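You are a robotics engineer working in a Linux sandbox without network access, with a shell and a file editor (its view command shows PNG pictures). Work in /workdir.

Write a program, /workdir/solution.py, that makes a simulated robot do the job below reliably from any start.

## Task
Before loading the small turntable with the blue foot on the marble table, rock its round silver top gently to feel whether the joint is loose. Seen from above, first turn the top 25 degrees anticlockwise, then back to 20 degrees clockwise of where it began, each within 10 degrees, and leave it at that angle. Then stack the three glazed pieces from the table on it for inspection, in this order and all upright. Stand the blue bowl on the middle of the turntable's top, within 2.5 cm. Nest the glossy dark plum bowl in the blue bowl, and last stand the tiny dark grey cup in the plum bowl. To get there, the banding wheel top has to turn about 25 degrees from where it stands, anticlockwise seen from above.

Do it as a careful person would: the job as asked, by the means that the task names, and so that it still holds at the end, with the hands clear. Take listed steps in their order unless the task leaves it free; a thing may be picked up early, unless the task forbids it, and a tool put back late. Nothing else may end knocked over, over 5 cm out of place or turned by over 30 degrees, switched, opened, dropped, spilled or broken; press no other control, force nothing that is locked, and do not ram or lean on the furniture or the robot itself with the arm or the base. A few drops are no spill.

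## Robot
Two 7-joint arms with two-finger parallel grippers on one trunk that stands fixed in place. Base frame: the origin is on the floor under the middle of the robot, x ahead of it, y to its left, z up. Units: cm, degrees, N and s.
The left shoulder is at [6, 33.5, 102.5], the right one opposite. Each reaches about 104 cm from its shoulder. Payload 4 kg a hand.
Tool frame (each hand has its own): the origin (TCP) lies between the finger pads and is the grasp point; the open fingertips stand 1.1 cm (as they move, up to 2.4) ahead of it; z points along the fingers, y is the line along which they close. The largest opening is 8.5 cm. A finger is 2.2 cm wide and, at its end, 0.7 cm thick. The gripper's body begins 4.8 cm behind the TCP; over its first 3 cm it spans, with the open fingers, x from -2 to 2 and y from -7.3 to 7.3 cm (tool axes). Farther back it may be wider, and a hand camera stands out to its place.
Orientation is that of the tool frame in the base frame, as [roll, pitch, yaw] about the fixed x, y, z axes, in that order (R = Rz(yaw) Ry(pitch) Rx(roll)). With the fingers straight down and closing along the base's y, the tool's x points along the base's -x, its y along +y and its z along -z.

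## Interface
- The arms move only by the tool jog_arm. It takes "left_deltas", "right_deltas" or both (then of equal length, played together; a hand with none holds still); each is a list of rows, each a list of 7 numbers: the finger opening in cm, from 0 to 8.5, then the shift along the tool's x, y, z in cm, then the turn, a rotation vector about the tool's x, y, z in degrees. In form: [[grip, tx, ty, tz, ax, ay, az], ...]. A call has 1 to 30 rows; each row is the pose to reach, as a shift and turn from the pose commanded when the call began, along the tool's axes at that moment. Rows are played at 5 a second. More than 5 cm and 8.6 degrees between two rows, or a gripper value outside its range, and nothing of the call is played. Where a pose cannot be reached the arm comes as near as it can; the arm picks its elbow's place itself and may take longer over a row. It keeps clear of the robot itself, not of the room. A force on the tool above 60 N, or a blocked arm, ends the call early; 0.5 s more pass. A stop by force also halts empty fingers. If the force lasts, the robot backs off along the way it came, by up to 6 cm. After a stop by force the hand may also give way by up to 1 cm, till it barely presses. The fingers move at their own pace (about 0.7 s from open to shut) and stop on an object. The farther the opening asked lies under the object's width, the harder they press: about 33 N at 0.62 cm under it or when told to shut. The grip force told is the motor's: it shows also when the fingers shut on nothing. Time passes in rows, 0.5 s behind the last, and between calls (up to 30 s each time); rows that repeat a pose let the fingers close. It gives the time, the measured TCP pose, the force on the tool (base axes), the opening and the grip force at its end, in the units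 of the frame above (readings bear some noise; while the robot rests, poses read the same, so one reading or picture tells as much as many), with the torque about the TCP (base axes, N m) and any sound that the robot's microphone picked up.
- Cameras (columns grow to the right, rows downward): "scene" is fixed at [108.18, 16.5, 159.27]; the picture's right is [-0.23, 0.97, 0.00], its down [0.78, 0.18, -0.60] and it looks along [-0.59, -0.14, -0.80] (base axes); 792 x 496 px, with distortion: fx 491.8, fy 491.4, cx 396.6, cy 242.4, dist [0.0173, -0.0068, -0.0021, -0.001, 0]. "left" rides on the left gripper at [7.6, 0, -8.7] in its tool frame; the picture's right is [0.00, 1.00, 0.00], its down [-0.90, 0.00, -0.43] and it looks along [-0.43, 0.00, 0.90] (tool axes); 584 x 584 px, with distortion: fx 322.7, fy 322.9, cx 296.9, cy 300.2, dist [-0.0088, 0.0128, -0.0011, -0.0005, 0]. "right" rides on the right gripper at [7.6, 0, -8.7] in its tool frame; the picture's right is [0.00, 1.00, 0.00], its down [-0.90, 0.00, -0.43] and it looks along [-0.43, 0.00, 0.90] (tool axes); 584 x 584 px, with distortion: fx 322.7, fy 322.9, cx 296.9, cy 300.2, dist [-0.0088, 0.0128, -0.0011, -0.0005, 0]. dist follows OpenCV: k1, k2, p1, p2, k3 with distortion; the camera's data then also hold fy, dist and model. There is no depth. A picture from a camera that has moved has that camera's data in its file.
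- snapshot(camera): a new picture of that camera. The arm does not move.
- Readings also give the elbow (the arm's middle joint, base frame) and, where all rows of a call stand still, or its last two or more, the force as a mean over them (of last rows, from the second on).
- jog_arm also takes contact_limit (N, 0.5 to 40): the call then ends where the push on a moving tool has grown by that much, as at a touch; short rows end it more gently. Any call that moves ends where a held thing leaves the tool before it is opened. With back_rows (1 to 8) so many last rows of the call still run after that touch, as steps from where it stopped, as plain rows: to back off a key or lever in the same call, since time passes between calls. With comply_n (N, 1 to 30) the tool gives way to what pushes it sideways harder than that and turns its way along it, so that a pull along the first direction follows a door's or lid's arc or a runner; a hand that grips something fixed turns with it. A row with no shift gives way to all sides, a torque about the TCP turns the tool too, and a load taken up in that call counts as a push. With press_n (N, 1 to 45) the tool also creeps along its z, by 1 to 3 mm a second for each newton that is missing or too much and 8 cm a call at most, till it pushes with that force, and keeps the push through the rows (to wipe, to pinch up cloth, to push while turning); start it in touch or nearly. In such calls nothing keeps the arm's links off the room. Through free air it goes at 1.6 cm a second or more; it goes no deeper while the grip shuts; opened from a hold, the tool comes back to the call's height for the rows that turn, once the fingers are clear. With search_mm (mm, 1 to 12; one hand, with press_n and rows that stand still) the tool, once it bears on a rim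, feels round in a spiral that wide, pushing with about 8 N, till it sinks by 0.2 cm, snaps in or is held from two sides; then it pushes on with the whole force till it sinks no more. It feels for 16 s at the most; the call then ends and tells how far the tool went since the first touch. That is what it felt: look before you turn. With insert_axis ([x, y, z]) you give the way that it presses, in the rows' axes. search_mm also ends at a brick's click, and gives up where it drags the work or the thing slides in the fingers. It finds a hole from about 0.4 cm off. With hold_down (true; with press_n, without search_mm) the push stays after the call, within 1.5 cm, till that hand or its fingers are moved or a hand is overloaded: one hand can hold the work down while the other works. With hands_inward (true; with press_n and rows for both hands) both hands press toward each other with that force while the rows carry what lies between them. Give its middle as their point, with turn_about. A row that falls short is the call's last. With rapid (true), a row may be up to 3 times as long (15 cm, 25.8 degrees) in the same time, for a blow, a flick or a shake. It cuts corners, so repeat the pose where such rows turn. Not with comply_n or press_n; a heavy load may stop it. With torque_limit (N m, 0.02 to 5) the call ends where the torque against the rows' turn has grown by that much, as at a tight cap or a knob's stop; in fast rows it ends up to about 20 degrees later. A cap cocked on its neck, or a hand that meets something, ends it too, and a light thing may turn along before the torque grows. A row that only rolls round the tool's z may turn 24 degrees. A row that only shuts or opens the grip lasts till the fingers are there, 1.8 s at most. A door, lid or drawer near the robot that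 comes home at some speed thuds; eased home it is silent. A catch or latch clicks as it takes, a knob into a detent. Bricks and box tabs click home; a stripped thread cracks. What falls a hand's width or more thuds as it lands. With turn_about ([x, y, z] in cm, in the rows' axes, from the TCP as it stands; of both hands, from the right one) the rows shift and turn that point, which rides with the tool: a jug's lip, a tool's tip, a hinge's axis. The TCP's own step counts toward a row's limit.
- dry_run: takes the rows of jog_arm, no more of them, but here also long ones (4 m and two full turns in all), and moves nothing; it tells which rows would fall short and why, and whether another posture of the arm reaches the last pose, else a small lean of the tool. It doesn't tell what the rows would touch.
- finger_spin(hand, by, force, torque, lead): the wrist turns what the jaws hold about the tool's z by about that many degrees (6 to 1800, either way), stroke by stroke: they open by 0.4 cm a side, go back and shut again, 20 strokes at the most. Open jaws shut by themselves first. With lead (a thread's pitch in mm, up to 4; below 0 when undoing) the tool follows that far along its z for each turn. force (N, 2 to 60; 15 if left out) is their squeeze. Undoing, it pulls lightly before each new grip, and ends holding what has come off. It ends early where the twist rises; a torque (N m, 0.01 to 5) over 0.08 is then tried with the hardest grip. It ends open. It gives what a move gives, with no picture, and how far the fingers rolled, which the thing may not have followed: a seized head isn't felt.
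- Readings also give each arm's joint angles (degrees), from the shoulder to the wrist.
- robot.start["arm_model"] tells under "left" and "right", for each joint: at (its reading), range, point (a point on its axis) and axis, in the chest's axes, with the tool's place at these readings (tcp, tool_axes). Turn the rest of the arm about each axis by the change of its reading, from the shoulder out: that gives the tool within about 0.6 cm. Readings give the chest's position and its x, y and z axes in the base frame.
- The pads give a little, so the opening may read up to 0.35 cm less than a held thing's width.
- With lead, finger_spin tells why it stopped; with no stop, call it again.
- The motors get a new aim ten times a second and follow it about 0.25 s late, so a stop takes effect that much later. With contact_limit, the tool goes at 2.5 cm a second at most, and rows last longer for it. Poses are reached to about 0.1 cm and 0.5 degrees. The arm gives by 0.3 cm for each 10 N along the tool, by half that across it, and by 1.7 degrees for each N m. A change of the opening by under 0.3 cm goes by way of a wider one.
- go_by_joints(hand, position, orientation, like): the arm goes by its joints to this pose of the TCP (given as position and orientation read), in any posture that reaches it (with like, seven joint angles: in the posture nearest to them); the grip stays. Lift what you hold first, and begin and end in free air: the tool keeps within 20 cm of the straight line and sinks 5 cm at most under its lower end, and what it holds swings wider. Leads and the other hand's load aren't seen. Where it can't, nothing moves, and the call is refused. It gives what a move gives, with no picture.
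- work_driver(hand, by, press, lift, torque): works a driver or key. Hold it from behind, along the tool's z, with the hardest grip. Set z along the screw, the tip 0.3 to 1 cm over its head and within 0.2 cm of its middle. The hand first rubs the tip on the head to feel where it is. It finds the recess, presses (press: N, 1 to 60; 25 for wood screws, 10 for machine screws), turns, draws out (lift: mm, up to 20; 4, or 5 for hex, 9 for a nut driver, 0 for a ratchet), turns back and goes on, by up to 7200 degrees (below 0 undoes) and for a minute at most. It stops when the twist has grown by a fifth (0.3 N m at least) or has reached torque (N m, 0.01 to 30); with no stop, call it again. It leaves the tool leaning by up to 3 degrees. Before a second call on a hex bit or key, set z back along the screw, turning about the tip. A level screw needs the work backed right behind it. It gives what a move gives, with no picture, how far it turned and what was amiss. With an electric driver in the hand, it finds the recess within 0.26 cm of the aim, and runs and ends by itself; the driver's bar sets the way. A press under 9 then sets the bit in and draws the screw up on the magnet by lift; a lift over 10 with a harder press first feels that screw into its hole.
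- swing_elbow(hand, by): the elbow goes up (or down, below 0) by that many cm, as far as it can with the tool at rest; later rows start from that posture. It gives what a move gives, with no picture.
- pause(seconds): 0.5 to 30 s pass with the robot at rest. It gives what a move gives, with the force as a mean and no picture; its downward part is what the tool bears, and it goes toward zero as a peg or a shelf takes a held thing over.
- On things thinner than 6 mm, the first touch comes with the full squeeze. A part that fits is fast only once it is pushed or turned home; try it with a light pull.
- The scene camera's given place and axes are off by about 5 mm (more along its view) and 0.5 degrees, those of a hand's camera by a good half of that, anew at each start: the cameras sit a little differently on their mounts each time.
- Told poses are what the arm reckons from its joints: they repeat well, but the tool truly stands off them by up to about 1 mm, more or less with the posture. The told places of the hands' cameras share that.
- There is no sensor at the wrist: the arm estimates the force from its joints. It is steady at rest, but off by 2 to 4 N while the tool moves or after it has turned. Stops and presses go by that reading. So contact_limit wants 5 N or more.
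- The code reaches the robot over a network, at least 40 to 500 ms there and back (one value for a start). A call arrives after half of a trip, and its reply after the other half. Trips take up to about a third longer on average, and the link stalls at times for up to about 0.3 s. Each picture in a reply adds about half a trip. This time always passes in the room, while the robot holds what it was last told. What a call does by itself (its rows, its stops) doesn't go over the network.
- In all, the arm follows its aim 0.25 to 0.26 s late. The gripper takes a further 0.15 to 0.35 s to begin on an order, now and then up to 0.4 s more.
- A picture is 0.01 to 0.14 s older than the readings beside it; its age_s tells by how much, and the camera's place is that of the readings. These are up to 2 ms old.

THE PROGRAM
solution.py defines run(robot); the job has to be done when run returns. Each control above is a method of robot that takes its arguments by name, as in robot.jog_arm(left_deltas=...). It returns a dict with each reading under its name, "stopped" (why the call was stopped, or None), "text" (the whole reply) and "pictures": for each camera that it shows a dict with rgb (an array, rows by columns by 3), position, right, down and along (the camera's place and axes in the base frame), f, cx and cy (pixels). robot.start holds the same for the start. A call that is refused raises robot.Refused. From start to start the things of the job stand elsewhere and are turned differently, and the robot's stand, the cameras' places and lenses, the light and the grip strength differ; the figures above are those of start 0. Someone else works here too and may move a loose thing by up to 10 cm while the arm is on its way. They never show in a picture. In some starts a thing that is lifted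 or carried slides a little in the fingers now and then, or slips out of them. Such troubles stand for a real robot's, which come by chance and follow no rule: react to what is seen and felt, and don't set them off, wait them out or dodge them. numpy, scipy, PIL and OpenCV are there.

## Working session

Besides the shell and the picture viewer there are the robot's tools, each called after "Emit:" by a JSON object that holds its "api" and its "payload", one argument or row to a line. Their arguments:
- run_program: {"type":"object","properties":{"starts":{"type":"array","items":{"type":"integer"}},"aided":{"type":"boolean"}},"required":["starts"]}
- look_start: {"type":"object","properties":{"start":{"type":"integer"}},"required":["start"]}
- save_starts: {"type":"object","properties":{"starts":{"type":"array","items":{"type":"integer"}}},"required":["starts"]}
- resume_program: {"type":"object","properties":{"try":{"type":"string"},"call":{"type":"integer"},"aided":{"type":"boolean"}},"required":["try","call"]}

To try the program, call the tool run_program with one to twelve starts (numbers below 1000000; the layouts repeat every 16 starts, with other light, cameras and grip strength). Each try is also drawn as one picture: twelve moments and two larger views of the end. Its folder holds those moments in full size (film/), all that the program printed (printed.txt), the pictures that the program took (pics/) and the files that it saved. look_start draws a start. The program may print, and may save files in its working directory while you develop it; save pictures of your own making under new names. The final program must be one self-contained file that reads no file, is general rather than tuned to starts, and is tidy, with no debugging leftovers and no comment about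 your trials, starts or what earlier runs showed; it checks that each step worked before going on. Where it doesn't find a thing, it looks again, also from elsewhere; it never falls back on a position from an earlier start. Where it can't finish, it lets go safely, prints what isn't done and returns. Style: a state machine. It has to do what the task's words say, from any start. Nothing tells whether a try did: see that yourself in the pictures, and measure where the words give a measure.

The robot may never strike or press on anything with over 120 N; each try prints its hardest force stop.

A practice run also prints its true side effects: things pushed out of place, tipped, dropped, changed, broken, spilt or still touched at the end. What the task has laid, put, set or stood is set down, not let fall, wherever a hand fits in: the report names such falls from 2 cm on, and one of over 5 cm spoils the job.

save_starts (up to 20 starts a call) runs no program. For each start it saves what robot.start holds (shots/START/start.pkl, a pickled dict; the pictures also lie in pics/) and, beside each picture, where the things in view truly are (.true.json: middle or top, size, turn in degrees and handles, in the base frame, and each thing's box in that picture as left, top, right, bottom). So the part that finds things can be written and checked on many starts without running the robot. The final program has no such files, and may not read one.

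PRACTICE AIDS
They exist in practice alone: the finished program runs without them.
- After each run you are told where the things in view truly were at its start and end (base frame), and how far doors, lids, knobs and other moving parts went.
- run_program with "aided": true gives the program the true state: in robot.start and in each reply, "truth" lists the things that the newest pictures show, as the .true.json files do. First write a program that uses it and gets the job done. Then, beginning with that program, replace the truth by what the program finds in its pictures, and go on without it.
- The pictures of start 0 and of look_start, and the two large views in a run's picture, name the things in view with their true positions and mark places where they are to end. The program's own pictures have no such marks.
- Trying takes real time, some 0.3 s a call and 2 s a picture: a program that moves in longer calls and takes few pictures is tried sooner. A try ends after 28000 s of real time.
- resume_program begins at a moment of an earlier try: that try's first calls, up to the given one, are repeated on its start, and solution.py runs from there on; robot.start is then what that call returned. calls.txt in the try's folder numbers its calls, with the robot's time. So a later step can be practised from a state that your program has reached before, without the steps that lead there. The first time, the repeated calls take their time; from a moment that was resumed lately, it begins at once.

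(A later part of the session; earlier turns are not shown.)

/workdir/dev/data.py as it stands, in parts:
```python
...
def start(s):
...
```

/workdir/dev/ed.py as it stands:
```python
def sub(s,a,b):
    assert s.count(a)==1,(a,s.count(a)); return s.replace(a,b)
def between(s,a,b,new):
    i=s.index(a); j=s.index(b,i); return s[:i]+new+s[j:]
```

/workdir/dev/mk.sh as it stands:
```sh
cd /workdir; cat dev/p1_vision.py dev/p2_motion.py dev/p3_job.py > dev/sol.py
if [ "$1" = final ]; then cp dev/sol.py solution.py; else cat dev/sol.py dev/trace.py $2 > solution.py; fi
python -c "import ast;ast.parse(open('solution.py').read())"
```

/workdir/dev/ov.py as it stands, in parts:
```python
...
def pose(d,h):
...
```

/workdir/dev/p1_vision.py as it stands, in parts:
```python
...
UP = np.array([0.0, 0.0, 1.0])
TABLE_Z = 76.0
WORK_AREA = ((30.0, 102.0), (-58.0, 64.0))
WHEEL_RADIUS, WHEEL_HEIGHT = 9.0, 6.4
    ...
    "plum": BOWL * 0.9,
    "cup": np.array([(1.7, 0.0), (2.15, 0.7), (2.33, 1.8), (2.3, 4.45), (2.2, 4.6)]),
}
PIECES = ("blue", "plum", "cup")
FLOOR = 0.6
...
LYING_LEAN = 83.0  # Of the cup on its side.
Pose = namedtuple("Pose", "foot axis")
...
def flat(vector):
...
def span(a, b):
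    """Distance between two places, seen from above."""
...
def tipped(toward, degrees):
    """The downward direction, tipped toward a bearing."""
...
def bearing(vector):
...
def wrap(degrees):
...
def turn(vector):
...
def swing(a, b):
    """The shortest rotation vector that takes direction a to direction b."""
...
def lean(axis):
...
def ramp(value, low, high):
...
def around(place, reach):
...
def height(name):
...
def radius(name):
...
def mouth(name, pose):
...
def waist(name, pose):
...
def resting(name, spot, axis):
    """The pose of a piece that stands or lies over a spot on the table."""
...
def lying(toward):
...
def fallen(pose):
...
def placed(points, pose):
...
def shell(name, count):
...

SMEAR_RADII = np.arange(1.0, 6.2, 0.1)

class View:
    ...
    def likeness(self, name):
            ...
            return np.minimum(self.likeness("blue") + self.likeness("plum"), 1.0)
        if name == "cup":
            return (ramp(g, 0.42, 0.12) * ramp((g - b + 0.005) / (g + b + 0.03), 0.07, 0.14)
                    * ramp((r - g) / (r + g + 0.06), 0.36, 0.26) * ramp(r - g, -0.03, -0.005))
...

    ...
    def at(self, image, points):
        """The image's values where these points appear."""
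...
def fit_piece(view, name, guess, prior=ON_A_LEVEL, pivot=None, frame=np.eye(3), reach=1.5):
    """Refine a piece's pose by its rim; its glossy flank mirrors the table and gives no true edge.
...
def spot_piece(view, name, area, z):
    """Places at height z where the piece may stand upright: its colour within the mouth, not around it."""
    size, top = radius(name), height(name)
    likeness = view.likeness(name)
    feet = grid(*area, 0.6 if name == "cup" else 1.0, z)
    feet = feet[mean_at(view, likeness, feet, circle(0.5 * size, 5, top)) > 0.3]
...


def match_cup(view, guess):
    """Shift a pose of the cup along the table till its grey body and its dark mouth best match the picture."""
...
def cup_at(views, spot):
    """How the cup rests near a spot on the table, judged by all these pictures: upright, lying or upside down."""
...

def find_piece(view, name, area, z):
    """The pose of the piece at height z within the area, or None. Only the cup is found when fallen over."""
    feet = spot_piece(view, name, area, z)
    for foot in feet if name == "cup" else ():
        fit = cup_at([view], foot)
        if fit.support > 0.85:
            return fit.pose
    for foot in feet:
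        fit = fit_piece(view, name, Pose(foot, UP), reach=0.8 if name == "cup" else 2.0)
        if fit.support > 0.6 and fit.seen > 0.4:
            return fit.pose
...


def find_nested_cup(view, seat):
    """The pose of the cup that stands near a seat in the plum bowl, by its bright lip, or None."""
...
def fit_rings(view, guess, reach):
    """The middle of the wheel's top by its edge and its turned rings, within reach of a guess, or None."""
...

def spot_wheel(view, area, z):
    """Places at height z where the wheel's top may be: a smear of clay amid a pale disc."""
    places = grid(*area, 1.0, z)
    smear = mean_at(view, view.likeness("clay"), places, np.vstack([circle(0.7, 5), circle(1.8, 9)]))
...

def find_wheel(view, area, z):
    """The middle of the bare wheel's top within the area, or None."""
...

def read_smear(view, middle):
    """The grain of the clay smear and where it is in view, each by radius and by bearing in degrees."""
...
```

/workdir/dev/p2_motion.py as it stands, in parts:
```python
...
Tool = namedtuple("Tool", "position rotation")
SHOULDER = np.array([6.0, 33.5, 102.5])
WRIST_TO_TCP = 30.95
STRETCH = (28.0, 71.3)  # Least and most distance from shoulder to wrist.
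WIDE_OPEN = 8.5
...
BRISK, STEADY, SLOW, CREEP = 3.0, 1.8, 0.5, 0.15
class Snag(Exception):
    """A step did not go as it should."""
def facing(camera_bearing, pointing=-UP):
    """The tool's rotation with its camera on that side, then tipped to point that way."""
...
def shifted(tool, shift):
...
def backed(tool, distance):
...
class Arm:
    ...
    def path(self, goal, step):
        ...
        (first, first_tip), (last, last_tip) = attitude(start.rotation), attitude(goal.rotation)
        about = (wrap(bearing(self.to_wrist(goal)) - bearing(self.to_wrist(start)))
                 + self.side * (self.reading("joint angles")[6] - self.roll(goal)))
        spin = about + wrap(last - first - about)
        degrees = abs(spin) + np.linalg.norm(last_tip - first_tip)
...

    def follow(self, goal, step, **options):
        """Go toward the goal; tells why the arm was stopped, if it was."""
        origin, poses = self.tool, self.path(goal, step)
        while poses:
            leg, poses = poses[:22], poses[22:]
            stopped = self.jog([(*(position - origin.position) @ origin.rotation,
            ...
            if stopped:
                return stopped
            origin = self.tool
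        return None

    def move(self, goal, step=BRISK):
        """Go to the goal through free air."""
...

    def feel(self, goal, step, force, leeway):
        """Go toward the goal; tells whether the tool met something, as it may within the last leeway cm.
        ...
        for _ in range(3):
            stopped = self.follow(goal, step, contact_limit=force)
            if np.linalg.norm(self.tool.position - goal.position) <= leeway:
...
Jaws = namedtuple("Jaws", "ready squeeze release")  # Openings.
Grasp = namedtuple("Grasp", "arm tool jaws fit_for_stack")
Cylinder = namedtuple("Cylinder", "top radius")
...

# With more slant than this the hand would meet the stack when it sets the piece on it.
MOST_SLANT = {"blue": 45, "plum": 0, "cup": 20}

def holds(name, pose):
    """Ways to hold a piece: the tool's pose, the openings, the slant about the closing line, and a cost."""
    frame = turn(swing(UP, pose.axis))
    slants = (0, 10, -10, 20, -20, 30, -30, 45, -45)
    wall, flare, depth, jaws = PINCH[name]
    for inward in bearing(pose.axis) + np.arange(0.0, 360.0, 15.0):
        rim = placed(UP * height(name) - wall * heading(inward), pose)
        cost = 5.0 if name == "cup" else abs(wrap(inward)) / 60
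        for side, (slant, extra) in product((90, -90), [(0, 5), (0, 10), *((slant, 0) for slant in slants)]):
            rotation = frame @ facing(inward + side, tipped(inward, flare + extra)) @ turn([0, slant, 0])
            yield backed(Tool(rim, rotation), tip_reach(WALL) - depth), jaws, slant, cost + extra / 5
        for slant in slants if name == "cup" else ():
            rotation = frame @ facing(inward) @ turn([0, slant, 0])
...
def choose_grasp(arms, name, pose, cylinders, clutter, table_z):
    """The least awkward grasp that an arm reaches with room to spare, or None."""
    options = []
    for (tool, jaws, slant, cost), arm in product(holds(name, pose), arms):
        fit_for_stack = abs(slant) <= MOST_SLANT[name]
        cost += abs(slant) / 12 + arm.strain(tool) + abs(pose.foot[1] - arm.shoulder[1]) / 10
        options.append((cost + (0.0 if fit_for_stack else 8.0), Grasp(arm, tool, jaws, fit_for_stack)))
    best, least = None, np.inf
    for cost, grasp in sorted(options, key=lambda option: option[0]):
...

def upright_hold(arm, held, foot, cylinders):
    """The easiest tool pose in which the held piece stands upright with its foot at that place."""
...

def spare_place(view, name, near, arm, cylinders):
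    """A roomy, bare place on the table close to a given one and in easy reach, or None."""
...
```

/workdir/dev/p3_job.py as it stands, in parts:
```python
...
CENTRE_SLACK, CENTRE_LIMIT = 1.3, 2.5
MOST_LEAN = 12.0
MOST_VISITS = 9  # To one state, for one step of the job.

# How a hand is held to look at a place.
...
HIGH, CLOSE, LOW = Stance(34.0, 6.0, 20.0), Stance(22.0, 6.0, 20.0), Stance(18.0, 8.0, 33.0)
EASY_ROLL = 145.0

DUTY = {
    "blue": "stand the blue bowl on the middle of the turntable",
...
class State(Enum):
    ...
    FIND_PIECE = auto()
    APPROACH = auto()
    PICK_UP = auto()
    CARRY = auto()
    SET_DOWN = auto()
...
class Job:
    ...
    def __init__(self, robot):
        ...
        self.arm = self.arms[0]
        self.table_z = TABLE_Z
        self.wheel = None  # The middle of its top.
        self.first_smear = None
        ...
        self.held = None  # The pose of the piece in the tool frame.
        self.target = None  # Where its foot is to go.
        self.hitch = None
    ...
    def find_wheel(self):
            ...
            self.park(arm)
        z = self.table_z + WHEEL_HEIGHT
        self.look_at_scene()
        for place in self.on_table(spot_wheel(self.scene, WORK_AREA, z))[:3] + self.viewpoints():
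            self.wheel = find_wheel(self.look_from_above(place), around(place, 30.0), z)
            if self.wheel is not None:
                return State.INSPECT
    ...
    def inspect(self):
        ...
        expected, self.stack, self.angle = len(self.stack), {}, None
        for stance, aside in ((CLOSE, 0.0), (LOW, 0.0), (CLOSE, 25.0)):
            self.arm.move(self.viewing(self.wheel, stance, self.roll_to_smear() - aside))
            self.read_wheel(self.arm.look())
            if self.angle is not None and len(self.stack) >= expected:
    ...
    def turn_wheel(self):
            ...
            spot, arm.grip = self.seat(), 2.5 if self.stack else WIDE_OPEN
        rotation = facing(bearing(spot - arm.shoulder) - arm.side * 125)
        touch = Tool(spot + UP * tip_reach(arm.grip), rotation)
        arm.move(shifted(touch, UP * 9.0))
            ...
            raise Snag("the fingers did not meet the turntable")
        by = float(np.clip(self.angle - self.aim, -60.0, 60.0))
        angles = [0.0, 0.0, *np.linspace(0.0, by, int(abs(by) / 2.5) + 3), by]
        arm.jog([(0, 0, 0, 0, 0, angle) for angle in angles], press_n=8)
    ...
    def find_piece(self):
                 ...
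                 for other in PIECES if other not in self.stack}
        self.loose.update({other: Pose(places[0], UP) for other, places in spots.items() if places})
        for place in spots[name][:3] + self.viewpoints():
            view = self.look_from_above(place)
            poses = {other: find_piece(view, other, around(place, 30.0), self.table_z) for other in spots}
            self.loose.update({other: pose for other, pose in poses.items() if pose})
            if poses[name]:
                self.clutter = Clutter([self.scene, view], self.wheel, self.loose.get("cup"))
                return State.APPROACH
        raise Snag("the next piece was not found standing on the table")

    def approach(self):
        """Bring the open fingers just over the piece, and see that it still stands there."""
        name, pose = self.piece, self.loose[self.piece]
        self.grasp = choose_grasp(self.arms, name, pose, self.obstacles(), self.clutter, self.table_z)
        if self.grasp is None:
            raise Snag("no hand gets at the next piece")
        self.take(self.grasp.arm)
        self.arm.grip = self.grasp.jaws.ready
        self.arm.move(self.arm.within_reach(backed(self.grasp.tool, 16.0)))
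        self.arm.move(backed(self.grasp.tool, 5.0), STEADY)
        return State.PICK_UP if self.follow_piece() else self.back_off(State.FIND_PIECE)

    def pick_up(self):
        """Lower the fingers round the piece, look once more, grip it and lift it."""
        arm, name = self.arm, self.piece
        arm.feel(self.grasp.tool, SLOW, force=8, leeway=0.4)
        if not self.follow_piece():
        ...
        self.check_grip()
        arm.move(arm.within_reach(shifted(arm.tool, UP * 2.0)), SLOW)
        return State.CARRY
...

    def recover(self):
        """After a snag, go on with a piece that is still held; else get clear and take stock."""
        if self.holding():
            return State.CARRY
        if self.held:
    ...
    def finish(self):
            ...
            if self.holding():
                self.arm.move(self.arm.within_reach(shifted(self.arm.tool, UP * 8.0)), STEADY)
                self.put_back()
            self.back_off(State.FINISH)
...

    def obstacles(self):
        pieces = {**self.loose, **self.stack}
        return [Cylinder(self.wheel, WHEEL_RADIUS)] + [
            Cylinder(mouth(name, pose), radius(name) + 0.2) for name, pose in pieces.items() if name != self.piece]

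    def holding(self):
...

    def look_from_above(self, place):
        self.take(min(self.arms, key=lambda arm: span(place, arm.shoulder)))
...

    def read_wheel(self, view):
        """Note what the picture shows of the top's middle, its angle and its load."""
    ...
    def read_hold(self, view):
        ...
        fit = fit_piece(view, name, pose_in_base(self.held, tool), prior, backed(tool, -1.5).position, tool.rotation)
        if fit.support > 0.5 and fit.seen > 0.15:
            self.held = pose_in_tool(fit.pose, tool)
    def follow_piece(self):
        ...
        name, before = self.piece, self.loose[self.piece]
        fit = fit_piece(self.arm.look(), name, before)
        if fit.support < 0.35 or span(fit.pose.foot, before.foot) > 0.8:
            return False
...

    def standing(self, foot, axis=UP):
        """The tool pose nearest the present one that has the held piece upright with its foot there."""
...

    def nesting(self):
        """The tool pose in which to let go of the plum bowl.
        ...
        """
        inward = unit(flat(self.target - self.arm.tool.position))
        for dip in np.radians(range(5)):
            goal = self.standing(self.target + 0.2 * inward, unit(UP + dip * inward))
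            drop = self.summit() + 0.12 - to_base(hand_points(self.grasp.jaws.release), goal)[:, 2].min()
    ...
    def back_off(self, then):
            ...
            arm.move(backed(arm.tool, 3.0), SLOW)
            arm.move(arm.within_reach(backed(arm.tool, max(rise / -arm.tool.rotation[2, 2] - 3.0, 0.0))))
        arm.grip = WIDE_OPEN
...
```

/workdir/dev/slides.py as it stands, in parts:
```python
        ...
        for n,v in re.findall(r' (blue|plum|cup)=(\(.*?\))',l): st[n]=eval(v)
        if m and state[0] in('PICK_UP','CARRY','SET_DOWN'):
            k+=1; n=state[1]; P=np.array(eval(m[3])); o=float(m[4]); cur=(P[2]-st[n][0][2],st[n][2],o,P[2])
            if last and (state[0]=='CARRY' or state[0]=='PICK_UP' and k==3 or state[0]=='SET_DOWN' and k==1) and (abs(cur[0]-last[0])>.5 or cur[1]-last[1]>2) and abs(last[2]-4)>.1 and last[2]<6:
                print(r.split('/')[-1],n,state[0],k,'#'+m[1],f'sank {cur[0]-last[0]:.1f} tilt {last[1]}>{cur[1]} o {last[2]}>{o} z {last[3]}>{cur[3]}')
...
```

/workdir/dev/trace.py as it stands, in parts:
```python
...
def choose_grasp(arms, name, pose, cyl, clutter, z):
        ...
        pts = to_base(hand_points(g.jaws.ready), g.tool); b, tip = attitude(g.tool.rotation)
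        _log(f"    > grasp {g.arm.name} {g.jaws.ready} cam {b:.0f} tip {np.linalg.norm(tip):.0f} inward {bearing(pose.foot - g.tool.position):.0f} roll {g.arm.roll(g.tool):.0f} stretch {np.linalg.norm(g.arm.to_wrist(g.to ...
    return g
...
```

```bash
cd /workdir/dev && python - <<'E'
from ed import *
s=open('p1_vision.py').read()
s=sub(s,'''(2.3, 4.45), (2.2, 4.6)]),
''','''(2.3, 4.45), (2.2, 4.6)]),
    "fallen cup": np.array([(2.8, 0.0), (2.8, 2.4)]),  # Its rough bulk up to half its height, whichever way it lies.
''')
s=sub(s,'''        if name == "cup":
            return (ramp(g, 0.42, 0.12) * ramp((g - b + 0.005) / (g + b + 0.03), 0.07, 0.14)''','''        if "cup" in name:
            shade = ramp(g, 0.42, 0.12) if name == "cup" else ramp(g, 0.55, 0.38)  # The inside is the darker.
            return (shade * ramp((g - b + 0.005) / (g + b + 0.03), 0.07, 0.14)''')
s=sub(s,'''0.6 if name == "cup" else 1.0, z)''','''0.6 if "cup" in name else 1.0, z)''')
s=sub(s,'''    if name == "cup":
        ground''','''    if "cup" in name:
        ground''')
s=sub(s,'''"""Places at height z where the piece may stand upright: its colour within the mouth, not around it."""''','''"""Places at height z where the piece may stand: its colour lies within its top, and not around that."""''')
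s=between(s,'def find_piece(view','        fit = fit_piece(view, name, Pose(foot, UP)','''def find_piece(view, name, area, z):
    """The pose of the piece at height z within the area, or None. Only the cup is found when fallen over."""
    feet = spot_piece(view, name, area, z)
    if name == "cup":
        fits = [cup_at([view], spot) for spot in feet + spot_piece(view, "fallen cup", area, z)]
        fits = [fit for fit in fits if fit.support > 0.8]
        if fits:
            return max(fits, key=lambda fit: fit.support).pose
    for foot in feet:
''')
open('p1_vision.py','w').write(s)
E
cd .. && bash dev/mk.sh dev && cat > dev/t32.py <<'E'
from t14 import *
import time,sol
np.set_printoptions(precision=2,suppress=True,linewidth=200)
up=[];fp=[]
for r in sys.argv[1:]:
    for f in sorted(glob.glob('runs/'+r+'*')):
        d,v=load(f); T=d['T']['cup']; c=np.array(T['centre'])
        area=WORK_AREA if 'scene' in f else around(c,30)
        P=spot_piece(v,'fallen cup',area,76); k=[i for i,p in enumerate(P) if span(p,c)<3.2]
        o=f'rank {k[:1]}/{len(P)} off {span(P[k[0]],c) if k else 9:.1f}'
        if 'scene' not in f:
            fits=[(cup_at([v],p),p) for p in P+spot_piece(v,'cup',area,76)]; fp+=[(round(x.support,2),f[5:26],p[:2].round()) for x,p in fits if span(p,c)>4]
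            o+=str([(round(x.support,2),round(lean(x.pose.axis)),round(bearing(x.pose.axis))) for x,p in fits if span(p,c)<3.2][:1])
            t=time.time(); p=find_piece(v,'cup',area,76); t=time.time()-t; o+=f' found {p and (round(lean(p.axis)),round(span(waist("cup",p),c),2))}'
            if T['tilt']<20 and v.at(v.visible,c)[0]>.5:
                if p is None or fallen(p) or span(p.foot,c)>.5: print('BAD',f,o)
                else: up.append(span(p.foot,c))
        if T['tilt']>20: print(f[5:28],T['yaw'],o)
print(len(up),np.percentile(up,[50,95,100]),t,'fp',len(fp),sorted(fp,key=lambda a:-a[0])[:5])
E
python dev/t32.py "015*/snap*lying" "01[124]*/snap0*findpiece-cup" "014_start211/snap1[2-7][036]*findpiece-cup"
```

```text
015_start0/snap023_scen 152.0 rank [0]/5 off 1.3
015_start0/snap025_left 152.0 rank [0]/5 off 0.6[(0.93, 83, -120)] found (83, 0.05)
015_start0/snap027_left 152.0 rank [0]/3 off 0.6[(0.93, 83, -120)] found (83, 0.12)
015_start0/snap029_left 152.0 rank [0]/5 off 0.0[(0.93, 83, -120)] found (83, 0.18)
015_start0/snap032_left 152.0 rank [0]/5 off 0.8[(0.92, 83, -120)] found (83, 0.09)
015_start2/snap022_scen -33.0 rank [2]/5 off 0.7
015_start2/snap024_left -33.0 rank [0]/2 off 0.8[(0.69, 83, 40)] found None
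015_start2/snap026_left -33.0 rank [0]/3 off 0.6[(0.73, 83, -50)] found (0, 0.41)
015_start2/snap028_left -33.0 rank []/3 off 9.0[] found None
015_start2/snap031_left -33.0 rank [0]/2 off 0.0[(0.77, 83, 40)] found (0, 0.64)
015_start4/snap022_scen 24.0 rank [0]/4 off 0.4
015_start4/snap024_left 24.0 rank [0]/5 off 0.0[(0.9, 83, 120)] found (83, 0.29)
015_start4/snap026_left 24.0 rank [0]/5 off 0.0[(0.91, 83, 20)] found (83, 0.7)
015_start4/snap028_left 24.0 rank [0]/2 off 0.0[(0.92, 83, 120)] found (83, 0.27)
015_start4/snap031_left 24.0 rank [0]/5 off 0.0[(0.93, 83, 120)] found (83, 0.18)
BAD runs/011_start13/snap076_left_findpiece-cup.pkl rank [0]/4 off 0.6[(0.95, 0, 0)] found (0, 0.52)
BAD runs/011_start5/snap072_left_findpiece-cup.pkl rank [0]/5 off 0.6[(0.96, 0, 0)] found (0, 0.52)
BAD runs/012_start21/snap080_left_findpiece-cup.pkl rank [0]/5 off 0.6[(0.96, 0, 0)] found (0, 0.62)
BAD runs/014_start213/snap072_left_findpiece-cup.pkl rank [0]/5 off 0.6[(0.96, 0, 0)] found (0, 0.63)
BAD runs/014_start214/snap071_left_findpiece-cup.pkl rank [0]/5 off 1.3[(0.95, 0, 0)] found (0, 0.64)
014_start211/snap120_sc -13.0 rank [0]/5 off 2.9
014_start211/snap126_le -13.0 rank []/5 off 9.0[] found None
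014_start211/snap130_le -13.0 rank [0]/5 off 0.0[(0.89, 83, -20)] found (83, 0.89)
014_start211/snap133_ri -13.0 rank []/0 off 9.0[] found None
014_start211/snap136_le -13.0 rank [0]/2 off 0.0[(0.9, 83, 80)] found (83, 0.15)
014_start211/snap143_sc -13.0 rank [0]/5 off 2.9
014_start211/snap146_le -13.0 rank []/5 off 9.0[] found None
014_start211/snap150_le -13.0 rank [0]/5 off 0.0[(0.89, 83, -20)] found (83, 1.04)
014_start211/snap156_le -13.0 rank [0]/2 off 0.0[(0.91, 83, 80)] found (83, 0.0)
014_start211/snap176_le -54.0 rank [0]/5 off 0.0[(0.76, 83, -160)] found (0, 4.3)
42 [0.16 0.3  0.31] 0.4089224338531494 fp 251 [(0.8, '015_start7/snap026_le', array([84.,  8.])), (0.78, '015_start2/snap028_le', array([94., 56.])), (0.75, '012_start17/snap072_l', array([80., 23.])), (0.74, '015_start2/snap026_le', array([95., 54.])), (0.73, '011_start1/snap072_le', array([79., 23.]))]
```

```bash
cd /workdir/dev && python - <<'E'
from ed import *
s=open('p1_vision.py').read()
s=between(s,'def find_piece(view','def find_nested_cup','''def find_piece(view, name, area, z):
    """The pose of the piece at height z within the area, or None. Only the cup is found when fallen over."""
    spots = spot_piece(view, name, area, z)
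    if name == "cup":
        fits = (cup_at([view], spot) for spot in spots + spot_piece(view, "fallen cup", area, z))
        return next((fit.pose for fit in fits if fit.support > CUP_MATCH), None)
    fits = (fit_piece(view, name, Pose(spot, UP), reach=2.0) for spot in spots)
    return next((fit.pose for fit in fits if fit.support > 0.6 and fit.seen > 0.4), None)


''')
s=sub(s,'''SMEAR_RADII = np''','''CUP_MATCH = 0.83  # The least correlation between the cup's model and a picture.
SMEAR_RADII = np''')
open('p1_vision.py','w').write(s)

s=open('p2_motion.py').read()
s=sub(s,'''WRIST_TO_TCP = 30.95
''','''HAND_CAMERA = np.array([7.6, 0.0, -8.7])
WRIST_TO_TCP = 30.95
''')
s=between(s,'''        about = (wrap(bearing(self.to_wrist(goal))''','''        spin = about''','''        roll = wrap(self.roll(goal) - self.roll(start))
        if abs(roll) > 30.0:
            roll = self.roll(goal) - self.reading("joint angles")[6]
        about = wrap(bearing(self.to_wrist(goal)) - bearing(self.to_wrist(start))) - self.side * roll
''')
s=between(s,'''    def follow(self, goal, step''','''        while poses:''','''    def follow(self, poses, **options):
        """Go through these poses; tells why the arm was stopped, if it was."""
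''')
s=sub(s,'''            leg, poses = poses[:22], poses[22:]''','''            origin, leg, poses = self.tool, poses[:22], poses[22:]''')
s=sub(s,'''                return stopped
            origin = self.tool
''','''                return stopped
''')
s=between(s,'''    def move(self, goal''','''    def feel(''','''    def travel(self, poses):
        stopped = self.follow(poses)
        if stopped or np.linalg.norm(self.tool.position - poses[-1].position) > 1.0:
            raise Snag(f"the {self.name} arm did not get where it should: {stopped or 'it fell short'}")

    def move(self, goal, step=BRISK):
        """Go straight to the goal through free air."""
        self.travel(self.path(goal, step))

    def move_near(self, goal, step=BRISK):
        """Like move, but bend the way toward the shoulder wherever it is out of reach."""
        self.travel([self.within_reach(pose) for pose in self.path(goal, step)])

''')
s=sub(s,'self.follow(goal, step, contact_limit=force)','self.follow(self.path(goal, step), contact_limit=force)')
s=sub(s,'''Grasp = namedtuple("Grasp", "arm tool jaws fit_for_stack")''','''Grasp = namedtuple("Grasp", "arm tool jaws use")''')
s=between(s,'''# With more slant than this''','''def holds(''','''# With more slant than this the hand would meet the stack, or the table, when it sets the piece on it.
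STACK_SLANT = {"blue": 45, "plum": 0, "cup": 20}
TABLE_SLANT = 55


class Use(Enum):
    """What can be done with a piece in some grasp, and its cost. All but the first need another grasp after."""

    STACK = 0.0
    STAND_ASIDE = 8.0
    LAY_ASIDE = 16.0


''')
s=between(s,'''    """Ways to hold a piece:''','''    wall, flare''','''    """Ways to hold a piece: the tool's pose, the openings, the slant about the closing line, and a cost."""
    if fallen(pose):
        toward = bearing(pose.axis)
        for side, tip in product((0, 180), np.arange(-50.0, 51.0, 10.0)):
            rotation = facing(toward + side, tipped(toward + 180.0, tip))
            tool = backed(Tool(pose.foot + 2.6 * pose.axis, rotation), 1.1)
            yield tool, ACROSS_THE_CUP, lean(pose.axis) - tip, abs(tip) / 8
        return
    frame = turn(swing(UP, pose.axis))
    slants = (0, 10, -10, 20, -20, 30, -30, 45, -45)
''')
s=between(s,'''        fit_for_stack = abs(slant)''','''    best, least''','''        use = (Use.STACK if abs(slant) <= STACK_SLANT[name]
               else Use.STAND_ASIDE if abs(slant) <= TABLE_SLANT else Use.LAY_ASIDE)
        cost += use.value + abs(slant) / 12 + arm.strain(tool) + abs(pose.foot[1] - arm.shoulder[1]) / 10
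        if abs(slant) <= LYING_LEAN + TABLE_SLANT:
            options.append((cost, Grasp(arm, tool, jaws, use)))
''')
s=between(s,'''def upright_hold(''','''def spare_place''','''def easiest_hold(arm, held, pose, cylinders, clutter):
    """The easiest and roomiest of the tool poses that have the held piece in that pose."""
    level = turn(swing(arm.tool.rotation @ held.axis, pose.axis)) @ arm.tool.rotation

    def cost(tool):
        hand = to_base(hand_points(WIDE_OPEN), tool)
        crowding = 20 * ramp(clearance(hand, cylinders), 2.5, 0.0) + 500 * clutter.risk(hand) if cylinders else 0.0
        return arm.strain(tool) + abs(arm.roll(tool) - arm.roll(arm.tool)) / 120 + lean(-tool.rotation[:, 2]) + crowding

    rotations = [turn(pose.axis * degrees) @ level for degrees in range(0, 360, 10)]
    return min((Tool(pose.foot - rotation @ held.foot, rotation) for rotation in rotations), key=cost)


''')
open('p2_motion.py','w').write(s)
E
```

```text
(no output)
```

```bash
cd /workdir/dev && python - <<'E'
from ed import *
s=open('p2_motion.py').read()
s=between(s,'''def holds(name, pose):''','''    frame = turn(swing(UP, pose.axis))''','''def fallen_holds(pose):
    """Ways to hold the fallen cup across its body, told as by standing_holds."""
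    towards = np.arange(0.0, 360.0, 15.0) if lean(pose.axis) > 135.0 else [bearing(pose.axis)]
    for toward, side, tip in product(towards, (0, 180), range(-50, 51, 10)):
        tool = Tool(pose.foot + 2.6 * pose.axis, facing(toward + side, tipped(toward + 180.0, tip)))
        yield backed(tool, 1.1), ACROSS_THE_CUP, lean(pose.axis) - tip, abs(tip) / 12 + (tip / 60) ** 2


def standing_holds(name, pose):
    """Ways to hold a piece: the tool's pose, the openings, the slant about the closing line, and a cost."""
''')
s=sub(s,'''    options = []
    for (tool, jaws, slant, cost), arm in product(holds(name, pose), arms):''','''    options = []
    holds = fallen_holds(pose) if fallen(pose) else standing_holds(name, pose)
    for (tool, jaws, slant, cost), arm in product(holds, arms):''')
s=between(s,'''def easiest_hold(''','''def spare_place''','''def easiest_hold(arm, held, foot, axes, crowding=lambda points: 0.0):
    """The easiest tool pose that has the held piece with its foot at that place, along one of these axes."""
    def cost(tool):
        return (arm.strain(tool) + abs(arm.roll(tool) - arm.roll(arm.tool)) / 120 + lean(-tool.rotation[:, 2])
                + crowding(to_base(hand_points(WIDE_OPEN), tool)))

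    now = arm.tool.rotation
    rotations = [turn(axis * degrees) @ turn(swing(now @ held.axis, axis)) @ now
                 for axis, degrees in product(axes, range(0, 360, 10))]
    return min((Tool(foot - rotation @ held.foot, rotation) for rotation in rotations), key=cost)


''')
open('p2_motion.py','w').write(s)

s=open('p3_job.py').read()
s=sub(s,'''MOST_LEAN = 12.0
MOST_VISITS = 9 ''','''MOST_LEAN = 12.0
HEADROOM = 4.5  # Between a carried piece and the stack.
MOST_VISITS = 10 ''')
s=sub(s,'''EASY_ROLL = 145.0
''','''EASY_ROLL = 145.0
ROLLS_AROUND = (EASY_ROLL, 80.0, -80.0, -145.0)
''')
s=sub(s,'''    APPROACH = auto()
    PICK_UP = auto()
''','''    STUDY_FALLEN_CUP = auto()
    APPROACH = auto()
    PICK_UP = auto()
    LIFT = auto()
''')
s=sub(s,'''        self.target = None  # Where its foot is to go.''','''        self.target = None  # The pose in which it is to be set down.''')
s=sub(s,'''        for stance, aside in ((CLOSE, 0.0), (LOW, 0.0), (CLOSE, 25.0)):
            self.arm.move(self.viewing(self.wheel, stance, self.roll_to_smear() - aside))
''','''        for stance, roll in [*product((CLOSE, LOW), [self.roll_to_smear()]), *product([LOW], ROLLS_AROUND)]:
            self.arm.move(self.viewing(self.wheel, stance, roll))
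''')
s=between(s,'''        self.loose.update({other: Pose(places[0]''','''    def approach(''','''        self.loose.update({other: Pose(places[0], UP) for other, places in spots.items() if places})
        places = spots[name][:3]
        if name == "cup":
            places[1:1] = self.on_table(spot_piece(self.scene, "fallen cup", WORK_AREA, self.table_z))[:2]
        for place in places + self.viewpoints():
            view = self.look_from_above(place)
            poses = {other: find_piece(view, other, around(place, 30.0), self.table_z) for other in spots}
            self.loose.update({other: pose for other, pose in poses.items() if pose})
            if poses[name]:
                self.clutter = Clutter([self.scene, view], self.wheel, self.loose.get("cup"))
                return State.STUDY_FALLEN_CUP if fallen(poses[name]) else State.APPROACH
        raise Snag("the next piece was not found on the table")

    def study_fallen_cup(self):
        """Look at the cup from several sides, since one picture may not tell where its mouth is."""
        spot = flat(waist("cup", self.loose["cup"])) + UP * self.table_z
        self.take(self.nearer_arm(spot))
        views = []
        for tool in self.clear_views(spot, CLOSE)[:3]:
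            self.arm.move(tool)
            views.append(self.arm.look())
        fit = cup_at(views, spot)
        self.loose["cup"] = fit.pose
        return State.APPROACH if fit.support > CUP_MATCH else State.FIND_PIECE

''')
s=sub(s,'self.arm.move(self.arm.within_reach(backed(self.grasp.tool, 16.0)))','self.arm.move_near(backed(self.grasp.tool, 15.5 / -self.grasp.tool.rotation[2, 2]))')
s=between(s,'''        arm.move(arm.within_reach(shifted(arm.tool, UP * 2.0)), SLOW)''','''    def recover(''','''        arm.move_near(shifted(arm.tool, UP * 2.0), SLOW)
        return State.LIFT

    def lift(self):
        """Raise the piece till it is seen to hang higher than the stack, however it sits in the fingers."""
        arm = self.arm
        for _ in range(4):
            self.read_hold(arm.look())
            rise = self.rise_needed(arm.tool)
            if rise < 1.0:
                return State.CARRY
            arm.move_near(shifted(arm.tool, UP * rise), STEADY)
        raise Snag("the piece does not rise with the hand")

    def carry(self):
        """Carry the piece over its seat, or to a roomy place where the grasp does not suit the stack."""
        arm = self.arm
        goal = easiest_hold(arm, self.held, self.seat(), [UP]) if self.grasp.use is Use.STACK else self.aside()
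        self.target = pose_in_base(self.held, goal)
        arm.move_near(shifted(goal, UP * self.rise_needed(goal)), STEADY)
        return State.SET_DOWN

    def set_down(self):
        """Level the piece, centre it over its place, lower it and let go."""
        arm, name, stacking = self.arm, self.piece, self.grasp.use is Use.STACK
        view = arm.look()
        self.read_hold(view)
        if stacking:
            if not self.read_seat(view):
                self.hitch = "the place for the next piece was not where it had been"
                return State.PUT_BACK
            self.target = Pose(self.seat(), UP)
        arm.move(self.over_target(1.5 if name == "blue" else 3.0), 2 * SLOW)
        self.read_hold(arm.look())
        if name == "cup":
            arm.feel(self.over_target(-0.6), CREEP, force=5, leeway=1.6)
        elif name == "plum" and stacking:
            arm.feel(self.nesting(), 2 * CREEP, force=8, leeway=0.4)
        else:
            arm.feel(self.over_target(0.1), 2 * CREEP, force=8, leeway=0.7)
        self.let_go()
        if stacking:
            self.stack[name] = self.target
        return self.back_off(State.INSPECT if stacking else State.FIND_PIECE)

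    def put_back(self):
        """Set the held piece down where it was taken from."""
        arm, origin = self.arm, self.grasp.tool
        arm.move_near(shifted(arm.tool, UP * max(self.rise_needed(arm.tool), 0.0)), STEADY)
        arm.move_near(shifted(origin, UP * self.rise_needed(origin)), STEADY)
        arm.move_near(shifted(origin, UP * 6.0), STEADY)
        arm.feel(origin, SLOW, force=6, leeway=5.0)
        self.let_go()
        return self.back_off(State.FIND_WHEEL)

''')
s=sub(s,'''        if self.holding():
            return State.CARRY''','''        if self.holding():
            return State.LIFT''')
s=sub(s,'''                self.arm.move(self.arm.within_reach(shifted(self.arm.tool, UP * 8.0)), STEADY)
''','')
s=sub(s,'''    def obstacles(self):
        pieces = {**self.loose, **self.stack}
        return [Cylinder(self.wheel, WHEEL_RADIUS)] + [
            Cylinder(mouth(name, pose), radius(name) + 0.2) for name, pose in pieces.items() if name != self.piece]
''','''    def rise_needed(self, tool):
        """How much higher than in that pose the tool must be to carry its piece over the stack."""
        body = placed(shell(self.piece, 24), pose_in_base(self.held, tool))
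        return self.summit() + HEADROOM - body[:, 2].min()

    def obstacles(self):
        """The wheel and the pieces, all but the next one."""
        pieces = [Cylinder(waist(name, pose) + UP * height(name) / 2, radius(name) + 0.2)
                  for name, pose in {**self.loose, **self.stack}.items() if name != self.piece]
        return pieces if self.wheel is None else pieces + [Cylinder(self.wheel, WHEEL_RADIUS)]

    def nearer_arm(self, place):
        return min(self.arms, key=lambda arm: span(place, arm.shoulder))
''')
s=between(s,'''    def look_from_above''','''    def read_wheel''','''    def clear_views(self, place, stance):
        """Tool poses that see the place from all round; those that the stack hinders come last."""
        def sight(tool):
            return min(clearance(np.linspace(place, to_base(HAND_CAMERA, tool), 20)[2:], self.obstacles()), 3.0)

        return sorted((self.viewing(place, stance, roll) for roll in ROLLS_AROUND), key=lambda tool: -sight(tool))

    def look_from_above(self, place):
        self.take(self.nearer_arm(place))
        self.arm.move(self.clear_views(place, HIGH)[0])
        return self.arm.look()

''')
s=sub(s,'''        if fit.support > 0.5 and fit.seen > 0.15:''','''        if fit.support > 0.5 and fit.seen > 0.15 and not fallen(self.loose[name]):''')
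s=sub(s,'''        fit = fit_piece(self.arm.look(), name, before)
        if fit.support < 0.35 or''','''        view = self.arm.look()
        fit = match_cup(view, before) if fallen(before) else fit_piece(view, name, before)
        if fit.support < (0.7 if fallen(before) else 0.35) or''')
s=between(s,'''    def standing(''','''    def nesting''','''    def placing(self, foot, axis):
        """The tool pose nearest the present one that has the held piece along that axis with its foot there."""
        rotation = self.arm.tool.rotation
        rotation = turn(swing(rotation @ self.held.axis, axis)) @ rotation
        return Tool(foot - rotation @ self.held.foot, rotation)

    def over_target(self, gap):
        return self.placing(self.target.foot + UP * gap, self.target.axis)

''')
s=sub(s,'flat(self.target - self.arm','flat(self.target.foot - self.arm')
s=sub(s,'self.standing(self.target + 0.2','self.placing(self.target.foot + 0.2')
s=sub(s,'arm.move(arm.within_reach(backed(arm.tool, max(rise / -arm.tool.rotation[2, 2] - 3.0, 0.0))))','arm.move_near(backed(arm.tool, max(rise / -arm.tool.rotation[2, 2] - 3.0, 0.0)))')
open('p3_job.py','w').write(s)
s=open('trace.py').read()
s=sub(s,'fit {g.fit_for_stack}','fit {g.use is Use.STACK or "F" + g.use.name}')
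open('trace.py','w').write(s)
E
cd .. && grep -n "fit_for_stack\|standing(\|within_reach\|upright_hold" dev/p*.py; cat > dev/e7.py <<'E'
# resume with wheel rocked and bowls stacked (or faked)
def run(robot):
    j = Job(_Spy(robot)); _J[:] = [j, '']
    def inspect():
        _log('INSPECT fake'); j.aims = []; j.angle = -20.
        if 'cup' in j.stack: return State.FINISH
        j.stack = {'blue': Pose(j.wheel, UP), 'plum': Pose(j.wheel + UP * .6, UP)}
        return State.FIND_PIECE
    j.inspect = inspect
    carry = j.carry
    def c():
        if j.grasp.use is Use.STACK: _log('READY TO STACK'); return State.FINISH
        return carry()
    j.carry = c
    j.run()
    _log('END', {n: (t['centre'], t.get('tilt'), t.get('now')) for n, t in _T.items()})
E
bash dev/mk.sh dev
```

```text
dev/p2_motion.py:94:    def within_reach(self, tool):
dev/p2_motion.py:144:        self.travel([self.within_reach(pose) for pose in self.path(goal, step)])
dev/p3_job.py:335:        return self.arm.within_reach(Tool(position, facing(side, tipped(side + 180.0, stance.slant))))
```

Emit:
{"api": "run_program", "payload": {
  "starts": [211],
  "aided": true
}}

```text
start 211: the program ran to its end; ended at 203 s after 107 calls; force stops 0; side effects: none; picture: runs/016_start211/film.png
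truly, at the start (base frame, cm): banding wheel top middle [55.0, 6.0, 81.7], turned to 90.0 degrees (shut 0.0, open 360.0); glazed bowl middle [65.0, -23.0, 79.1], turned 180.0 degrees; banding wheel plate top [55.0, 6.0, 82.4], turned 180.0 degrees; glazed bowl middle [74.0, -4.0, 78.8], turned -161.0 degrees; glazed bowl top [65.0, -23.0, 76.6], turned 180.0 degrees; glazed cup middle [69.6, 11.4, 78.3], turned 52.0 degrees; plum bowl top [74.0, -4.0, 76.6], turned -161.0 degrees; banding wheel middle [55.0, 6.0, 78.1], turned 90.0 degrees; stirring stick middle [77.9, 27.0, 85.3], turned -177.0 degrees; glaze brush middle [77.1, 28.0, 85.4], turned -174.0 degrees; calliper wing nut middle [45.5, -37.0, 77.4], turned to 0.0 degrees (shut 0.0, open 180.0); calliper leg middle [52.9, -34.7, 76.6], turned to 0.0 degrees (shut 0.0, open 60.0); glaze jar lid middle [78.0, 42.0, 84.4], turned -90.0 degrees; brush beaker middle [80.0, 28.0, 80.8], turned 180.0 degrees; wooden callipers middle [54.3, -38.8, 76.9], turned 180.0 degrees; glaze jar middle [78.0, 42.0, 80.4], turned -90.0 degrees
truly, at the end (base frame, cm): banding wheel top middle [55.0, 6.0, 81.7], turned to 70.0 degrees (shut 0.0, open 360.0); glazed bowl middle [55.2, 5.9, 85.6], turned -129.0 degrees; banding wheel plate top [55.0, 6.0, 82.4], turned 160.0 degrees; glazed bowl middle [55.2, 6.0, 85.9], turned -138.0 degrees; glazed bowl top [55.2, 5.9, 83.0], turned -129.0 degrees; glazed cup middle [55.2, 6.3, 86.0], turned 43.0 degrees; plum bowl top [55.2, 6.0, 83.6], turned -138.0 degrees; calliper wing nut middle [45.5, -37.0, 77.4], turned to 0.0 degrees (shut 0.0, open 180.0); calliper leg middle [52.9, -34.7, 76.6], turned to 0.0 degrees (shut 0.0, open 60.0); wooden callipers middle [54.3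, -38.8, 76.9], turned 180.0 degrees; rubber stamp middle [51.0, -55.0, 79.5], turned -90.0 degrees; wine glass middle [72.0, -46.0, 85.7], turned 180.0 degrees
truly, parts that move: banding wheel top turns from 0 (shut) to 360 (open) degrees: 90 at the start, 69.1 to 114.8 on the way, 70 at the end; calliper wing nut turns from 0 (shut) to 180 (open) degrees: 0 at the start, 0 to 0 on the way, 0 at the end; calliper leg turns from 0 (shut) to 60 (open) degrees: 0 at the start, 0 to 0 on the way, 0 at the end
Done: the top was rocked and stands at -22 degrees, with the pieces stacked on it.
```

```bash
cd /workdir && sed -i "s/in('PICK_UP','CARRY','SET_DOWN')/in('PICK_UP','LIFT','CARRY','SET_DOWN')/; s/(state\[0\]=='CARRY' or/(state[0] in('LIFT','CARRY') or/" dev/slides.py && python dev/slides.py 016; python dev/rep2.py 016; grep -A7 "^LIFT" runs/016_start211/log.txt | sed 's/ J6,7=\[[^]]*\]//' | cut -c1-170
```

```text
016_start211 70.0 [0, 0, 0] 0.1/0 1.6/2 0.0/0 ['moved-blue@APPR']
LIFT blue
  43 snap r t=83.5 
    > read_hold [0.03 4.95 8.02] blue@[ 74.58 -24.06  81.24] lean 0.5 err [-0.22  0.14 -0.06] true 1
  44 jog_ r t=85.6 P=[67.63,-24.3,93.31] o=0.72 F=[-0.4,-1.6,-3.5] blue=([74.7,-24.2,90.1],-180.0,1) 
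  45 snap r t=85.6 
    > read_hold [0.06 4.91 7.98] blue@[ 74.5  -24.05  90.11] lean 0.3 err [-0.2   0.15  0.01] true 1
CARRY blue
  46 jog_ r t=90.8 P=[51.65,-0.51,93.13] o=0.72 F=[3.0,-0.5,-4.6] blue=([56.4,4.7,89.9],-132.0,1) 
--
LIFT plum
  67 snap r t=120.6 
    > read_hold [-0.07  4.6   8.34] plum@[73.71 -4.06 80.44] lean 1.3 err [ 0.01  0.14 -0.16] true 1
  68 jog_ r t=123.9 P=[68.66,-7.89,100.41] o=0.36 F=[-1.3,-1.1,-3.6] plum=([73.7,-4.2,96.3],-160.0,1) 
  69 snap r t=123.9 
    > read_hold [-0.09  4.57  8.35] plum@[73.72 -4.02 96.11] lean 1.4 err [ 0.02  0.18 -0.19] true 1
CARRY plum
  70 jog_ r t=127.7 P=[51.55,0.51,100.12] o=0.36 F=[-0.1,-0.7,-1.3] plum=([55.1,5.8,96.1],-140.0,0) 
--
LIFT cup
  93 snap l t=173.8 
    > read_hold [-0.93 -0.08  3.68] cup@[69.53 11.29 80.23] lean 0.0 err [ 0.03 -0.11 -0.07] true 0
  94 jog_ l t=177.2 P=[66.83,12.23,97.39] o=4.68 F=[-0.2,2.4,0.5] cup=([66.7,11.9,96.0],53.0,0) 
  95 snap l t=177.2 
    > read_hold [-0.92 -0.07  3.74] cup@[66.68 11.84 95.86] lean 0.1 err [-0.02 -0.06 -0.14] true 0
CARRY cup
  96 jog_ l t=180.1 P=[55.24,6.45,97.49] o=4.68 F=[1.6,0.5,1.0] cup=([55.0,6.2,96.1],43.0,0) 
```

```bash
cd /workdir/dev && python - <<'E'
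from ed import *
s=open('p1_vision.py').read()
s=sub(s,'''def spot_wheel(view, area, z):
    """Places at height z where the wheel's top may be: a smear of clay amid a pale disc."""
''','''def spot_wheel(view, area, z, loaded):
    """Places at height z where the wheel's top may be: a smear of clay amid a pale disc, or its load."""
    if loaded:
        return spot_piece(view, "bowls", area, z)
''')
s=between(s,'def find_wheel(view','def read_smear','''def find_wheel(view, area, z, loaded):
    """The middle of the wheel's top within the area, or None."""
    middles = (fit_rings(view, place, 3.0) for place in spot_wheel(view, area, z, loaded))
    return next((middle for middle in middles if middle is not None), None)


''')
open('p1_vision.py','w').write(s)
s=open('p3_job.py').read()
s=sub(s,'''        z = self.table_z + WHEEL_HEIGHT
''','''        z, loaded = self.table_z + WHEEL_HEIGHT, bool(self.stack)
''')
s=sub(s,'''spot_wheel(self.scene, WORK_AREA, z))[:3] + self.viewpoints():
            self.wheel = find_wheel(self.look_from_above(place), around(place, 30.0), z)
''','''spot_wheel(self.scene, WORK_AREA, z, loaded))[:3] + self.viewpoints():
            self.wheel = find_wheel(self.look_from_above(place), around(place, 30.0), z, loaded)
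''')
s=sub(s,'''        rotation = facing(bearing(spot - arm.shoulder) - arm.side * 125)
''','''        by = float(np.clip(wrap(self.angle - self.aim), -70.0, 70.0))
        rotation = facing(bearing(spot - arm.shoulder) - arm.side * 120 + by / 2)
''')
s=sub(s,'''        by = float(np.clip(self.angle - self.aim, -60.0, 60.0))
        angles = [0.0, 0.0, *np.linspace(0.0, by, int(abs(by) / 2.5) + 3), by]''','''        angles = [0.0, 0.0, *np.linspace(0.0, by, min(int(abs(by) / 2.5) + 3, 27)), by]''')
s=sub(s,'''    def nesting(self):''','''    def aside(self):
        """The tool pose in which to stand the piece at a roomy place, or lay it there with its mouth in reach."""
        def crowding(points):
            return 20 * ramp(clearance(points, self.obstacles()), 2.5, 0.0) + 500 * self.clutter.risk(points)

        arm = self.arm
        near = flat(arm.tool.position) + UP * self.table_z
        place = spare_place(self.scene, self.piece, near, arm, self.obstacles())
        if place is None:
            raise Snag("there is no room to take a better hold of the piece")
        if self.grasp.use is Use.STAND_ASIDE:
            return easiest_hold(arm, self.held, place, [UP], crowding)
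        axes = [lying(bearing(arm.shoulder - place) - arm.side * outward) for outward in (30, 60, 90)]
        return easiest_hold(arm, self.held, resting("cup", place, axes[1]).foot, axes, crowding)

    def nesting(self):''')
s=s.replace('self.table_z + ','TABLE_Z + ').replace('        self.table_z = TABLE_Z\n','').replace('self.table_z','TABLE_Z')
open('p3_job.py','w').write(s)
E
cd .. && cat > dev/e8.py <<'E'
# injected troubles
def run(robot):
    spy = _Spy(robot); j = Job(spy); _J[:] = [j, '']
    rng = np.random.default_rng(int(abs(robot.start['left_position'][0] * robot.start['right_position'][1]) * 100) + _SALT)
    drops = {n: ('lift', rng.uniform(.15, .9)) if rng.random() < .7 else ('carry', rng.uniform(.1, .8)) for n in _DROP}
    knock = {n: rng.choice([-1, 1]) * rng.uniform(20, 110) for n in _KNOCK}
    _log('INJECT', drops, knock)
    follow = Arm.follow
    def f(arm, poses, **o):
        d = drops.get(j.piece)
        if d and _J[1] == d[0] and j.held is not None:
            del drops[j.piece]; k = max(1, int(d[1] * len(poses)))
            follow(arm, poses[:k]); g = arm.grip; _log('!! INJECT drop', j.piece, d)
            arm.set_grip(arm.opening + .5); arm.set_grip(g); return 'injected drop'
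        return follow(arm, poses, **o)
    Arm.follow = f
    inspect = j.inspect
    def i():
        top = list(j.stack)[-1] if j.stack else None
        if top in knock:
            j.angle = j.aim + knock.pop(top); _log('!! INJECT knock', j.angle); j.turn_wheel()
        return inspect()
    j.inspect = i
    seat, bad = j.read_seat, list(_SEAT)
    def s(v):
        if j.piece in bad: bad.remove(j.piece); return False
        return seat(v)
    j.read_seat = s
    try: j.run()
    except Exception: _log(_tb.format_exc()); raise
    _log('END', j.undone(), {n: (t['centre'], t.get('tilt'), t.get('now')) for n, t in _T.items()})
E
cat > dev/inj.sh <<'E'
cd /workdir; (echo "_DROP='$1'.split(); _KNOCK='$2'.split(); _SEAT='$3'.split(); _SALT=${4:-0}"; cat dev/e8.py) > dev/e8x.py; bash dev/mk.sh dev dev/e8x.py
E
cat > dev/e7.py <<'E'
def run(robot):
    j = Job(_Spy(robot)); _J[:] = [j, '']
    j.aims = []
    j.stack = {'blue': Pose(np.array([55,6,82.4]), UP), 'plum': Pose(np.array([55,6,83]), UP)}
    rw = j.read_wheel
    def r(v): rw(v); j.angle = -20.
    j.read_wheel = r
    try: j.run()
    except Exception: _log(_tb.format_exc()); raise
    _log('END', {n: (t['centre'], t.get('tilt'), t.get('now')) for n, t in _T.items()})
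E
bash dev/mk.sh dev dev/e7.py
```

```text
(no output)
```

Emit:
{"api": "resume_program", "payload": {
  "try": "014_start211",
  "call": 93,
  "aided": true
}}

```text
start 211: the program ran to its end; ended at 420 s after 125 calls; force stops 0; side effects: brush beaker tipped; brush beaker was pushed out of place; stir stick was pushed out of place; glaze brush was pushed out of place; picture: runs/017_start211/film.png
truly, at the start (base frame, cm): banding wheel top middle [55.0, 6.0, 81.7], turned to 90.0 degrees (shut 0.0, open 360.0); glazed bowl middle [65.0, -23.0, 79.1], turned 180.0 degrees; banding wheel plate top [55.0, 6.0, 82.4], turned 180.0 degrees; glazed bowl middle [74.0, -4.0, 78.8], turned -161.0 degrees; glazed bowl top [65.0, -23.0, 76.6], turned 180.0 degrees; glazed cup middle [69.6, 11.4, 78.3], turned 52.0 degrees; plum bowl top [74.0, -4.0, 76.6], turned -161.0 degrees; banding wheel middle [55.0, 6.0, 78.1], turned 90.0 degrees; stirring stick middle [77.9, 27.0, 85.3], turned -177.0 degrees; glaze brush middle [77.1, 28.0, 85.4], turned -174.0 degrees; calliper wing nut middle [45.5, -37.0, 77.4], turned to 0.0 degrees (shut 0.0, open 180.0); calliper leg middle [52.9, -34.7, 76.6], turned to 0.0 degrees (shut 0.0, open 60.0); glaze jar lid middle [78.0, 42.0, 84.4], turned -90.0 degrees; brush beaker middle [80.0, 28.0, 80.8], turned 180.0 degrees; wooden callipers middle [54.3, -38.8, 76.9], turned 180.0 degrees; glaze jar middle [78.0, 42.0, 80.4], turned -90.0 degrees
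truly, at the end (base frame, cm): banding wheel top middle [55.0, 6.0, 81.7], turned to 131.5 degrees (shut 0.0, open 360.0); glazed bowl middle [55.0, 6.2, 85.6], turned -152.0 degrees; banding wheel plate top [55.0, 6.0, 82.4], turned -138.0 degrees; glazed bowl middle [55.0, 6.1, 85.9], turned -152.0 degrees; glazed bowl top [55.0, 6.2, 83.0], turned -152.0 degrees; glazed cup middle [55.2, 6.3, 86.0], turned -99.0 degrees; plum bowl top [55.0, 6.1, 83.6], turned -152.0 degrees; calliper wing nut middle [45.5, -37.0, 77.4], turned to 0.0 degrees (shut 0.0, open 180.0); calliper leg middle [52.9, -34.7, 76.6], turned to 0.0 degrees (shut 0.0, open 60.0); wooden callipers middle [54.3, -38.8, 76.9], turned 180.0 degrees; rubber stamp middle [51.0, -55.0, 79.5], turned -90.0 degrees; wine glass middle [72.0, -46.0, 85.7], turned 180.0 degrees
truly, parts that move: banding wheel top turns from 0 (shut) to 360 (open) degrees: 90 at the start, 68.8 to 131.8 on the way, 131.5 at the end; calliper wing nut turns from 0 (shut) to 180 (open) degrees: 0 at the start, 0 to 0 on the way, 0 at the end; calliper leg turns from 0 (shut) to 60 (open) degrees: 0 at the start, 0 to 0 on the way, 0 at the end
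Done: the top was rocked and stands at -20 degrees, with the pieces stacked on it.
```

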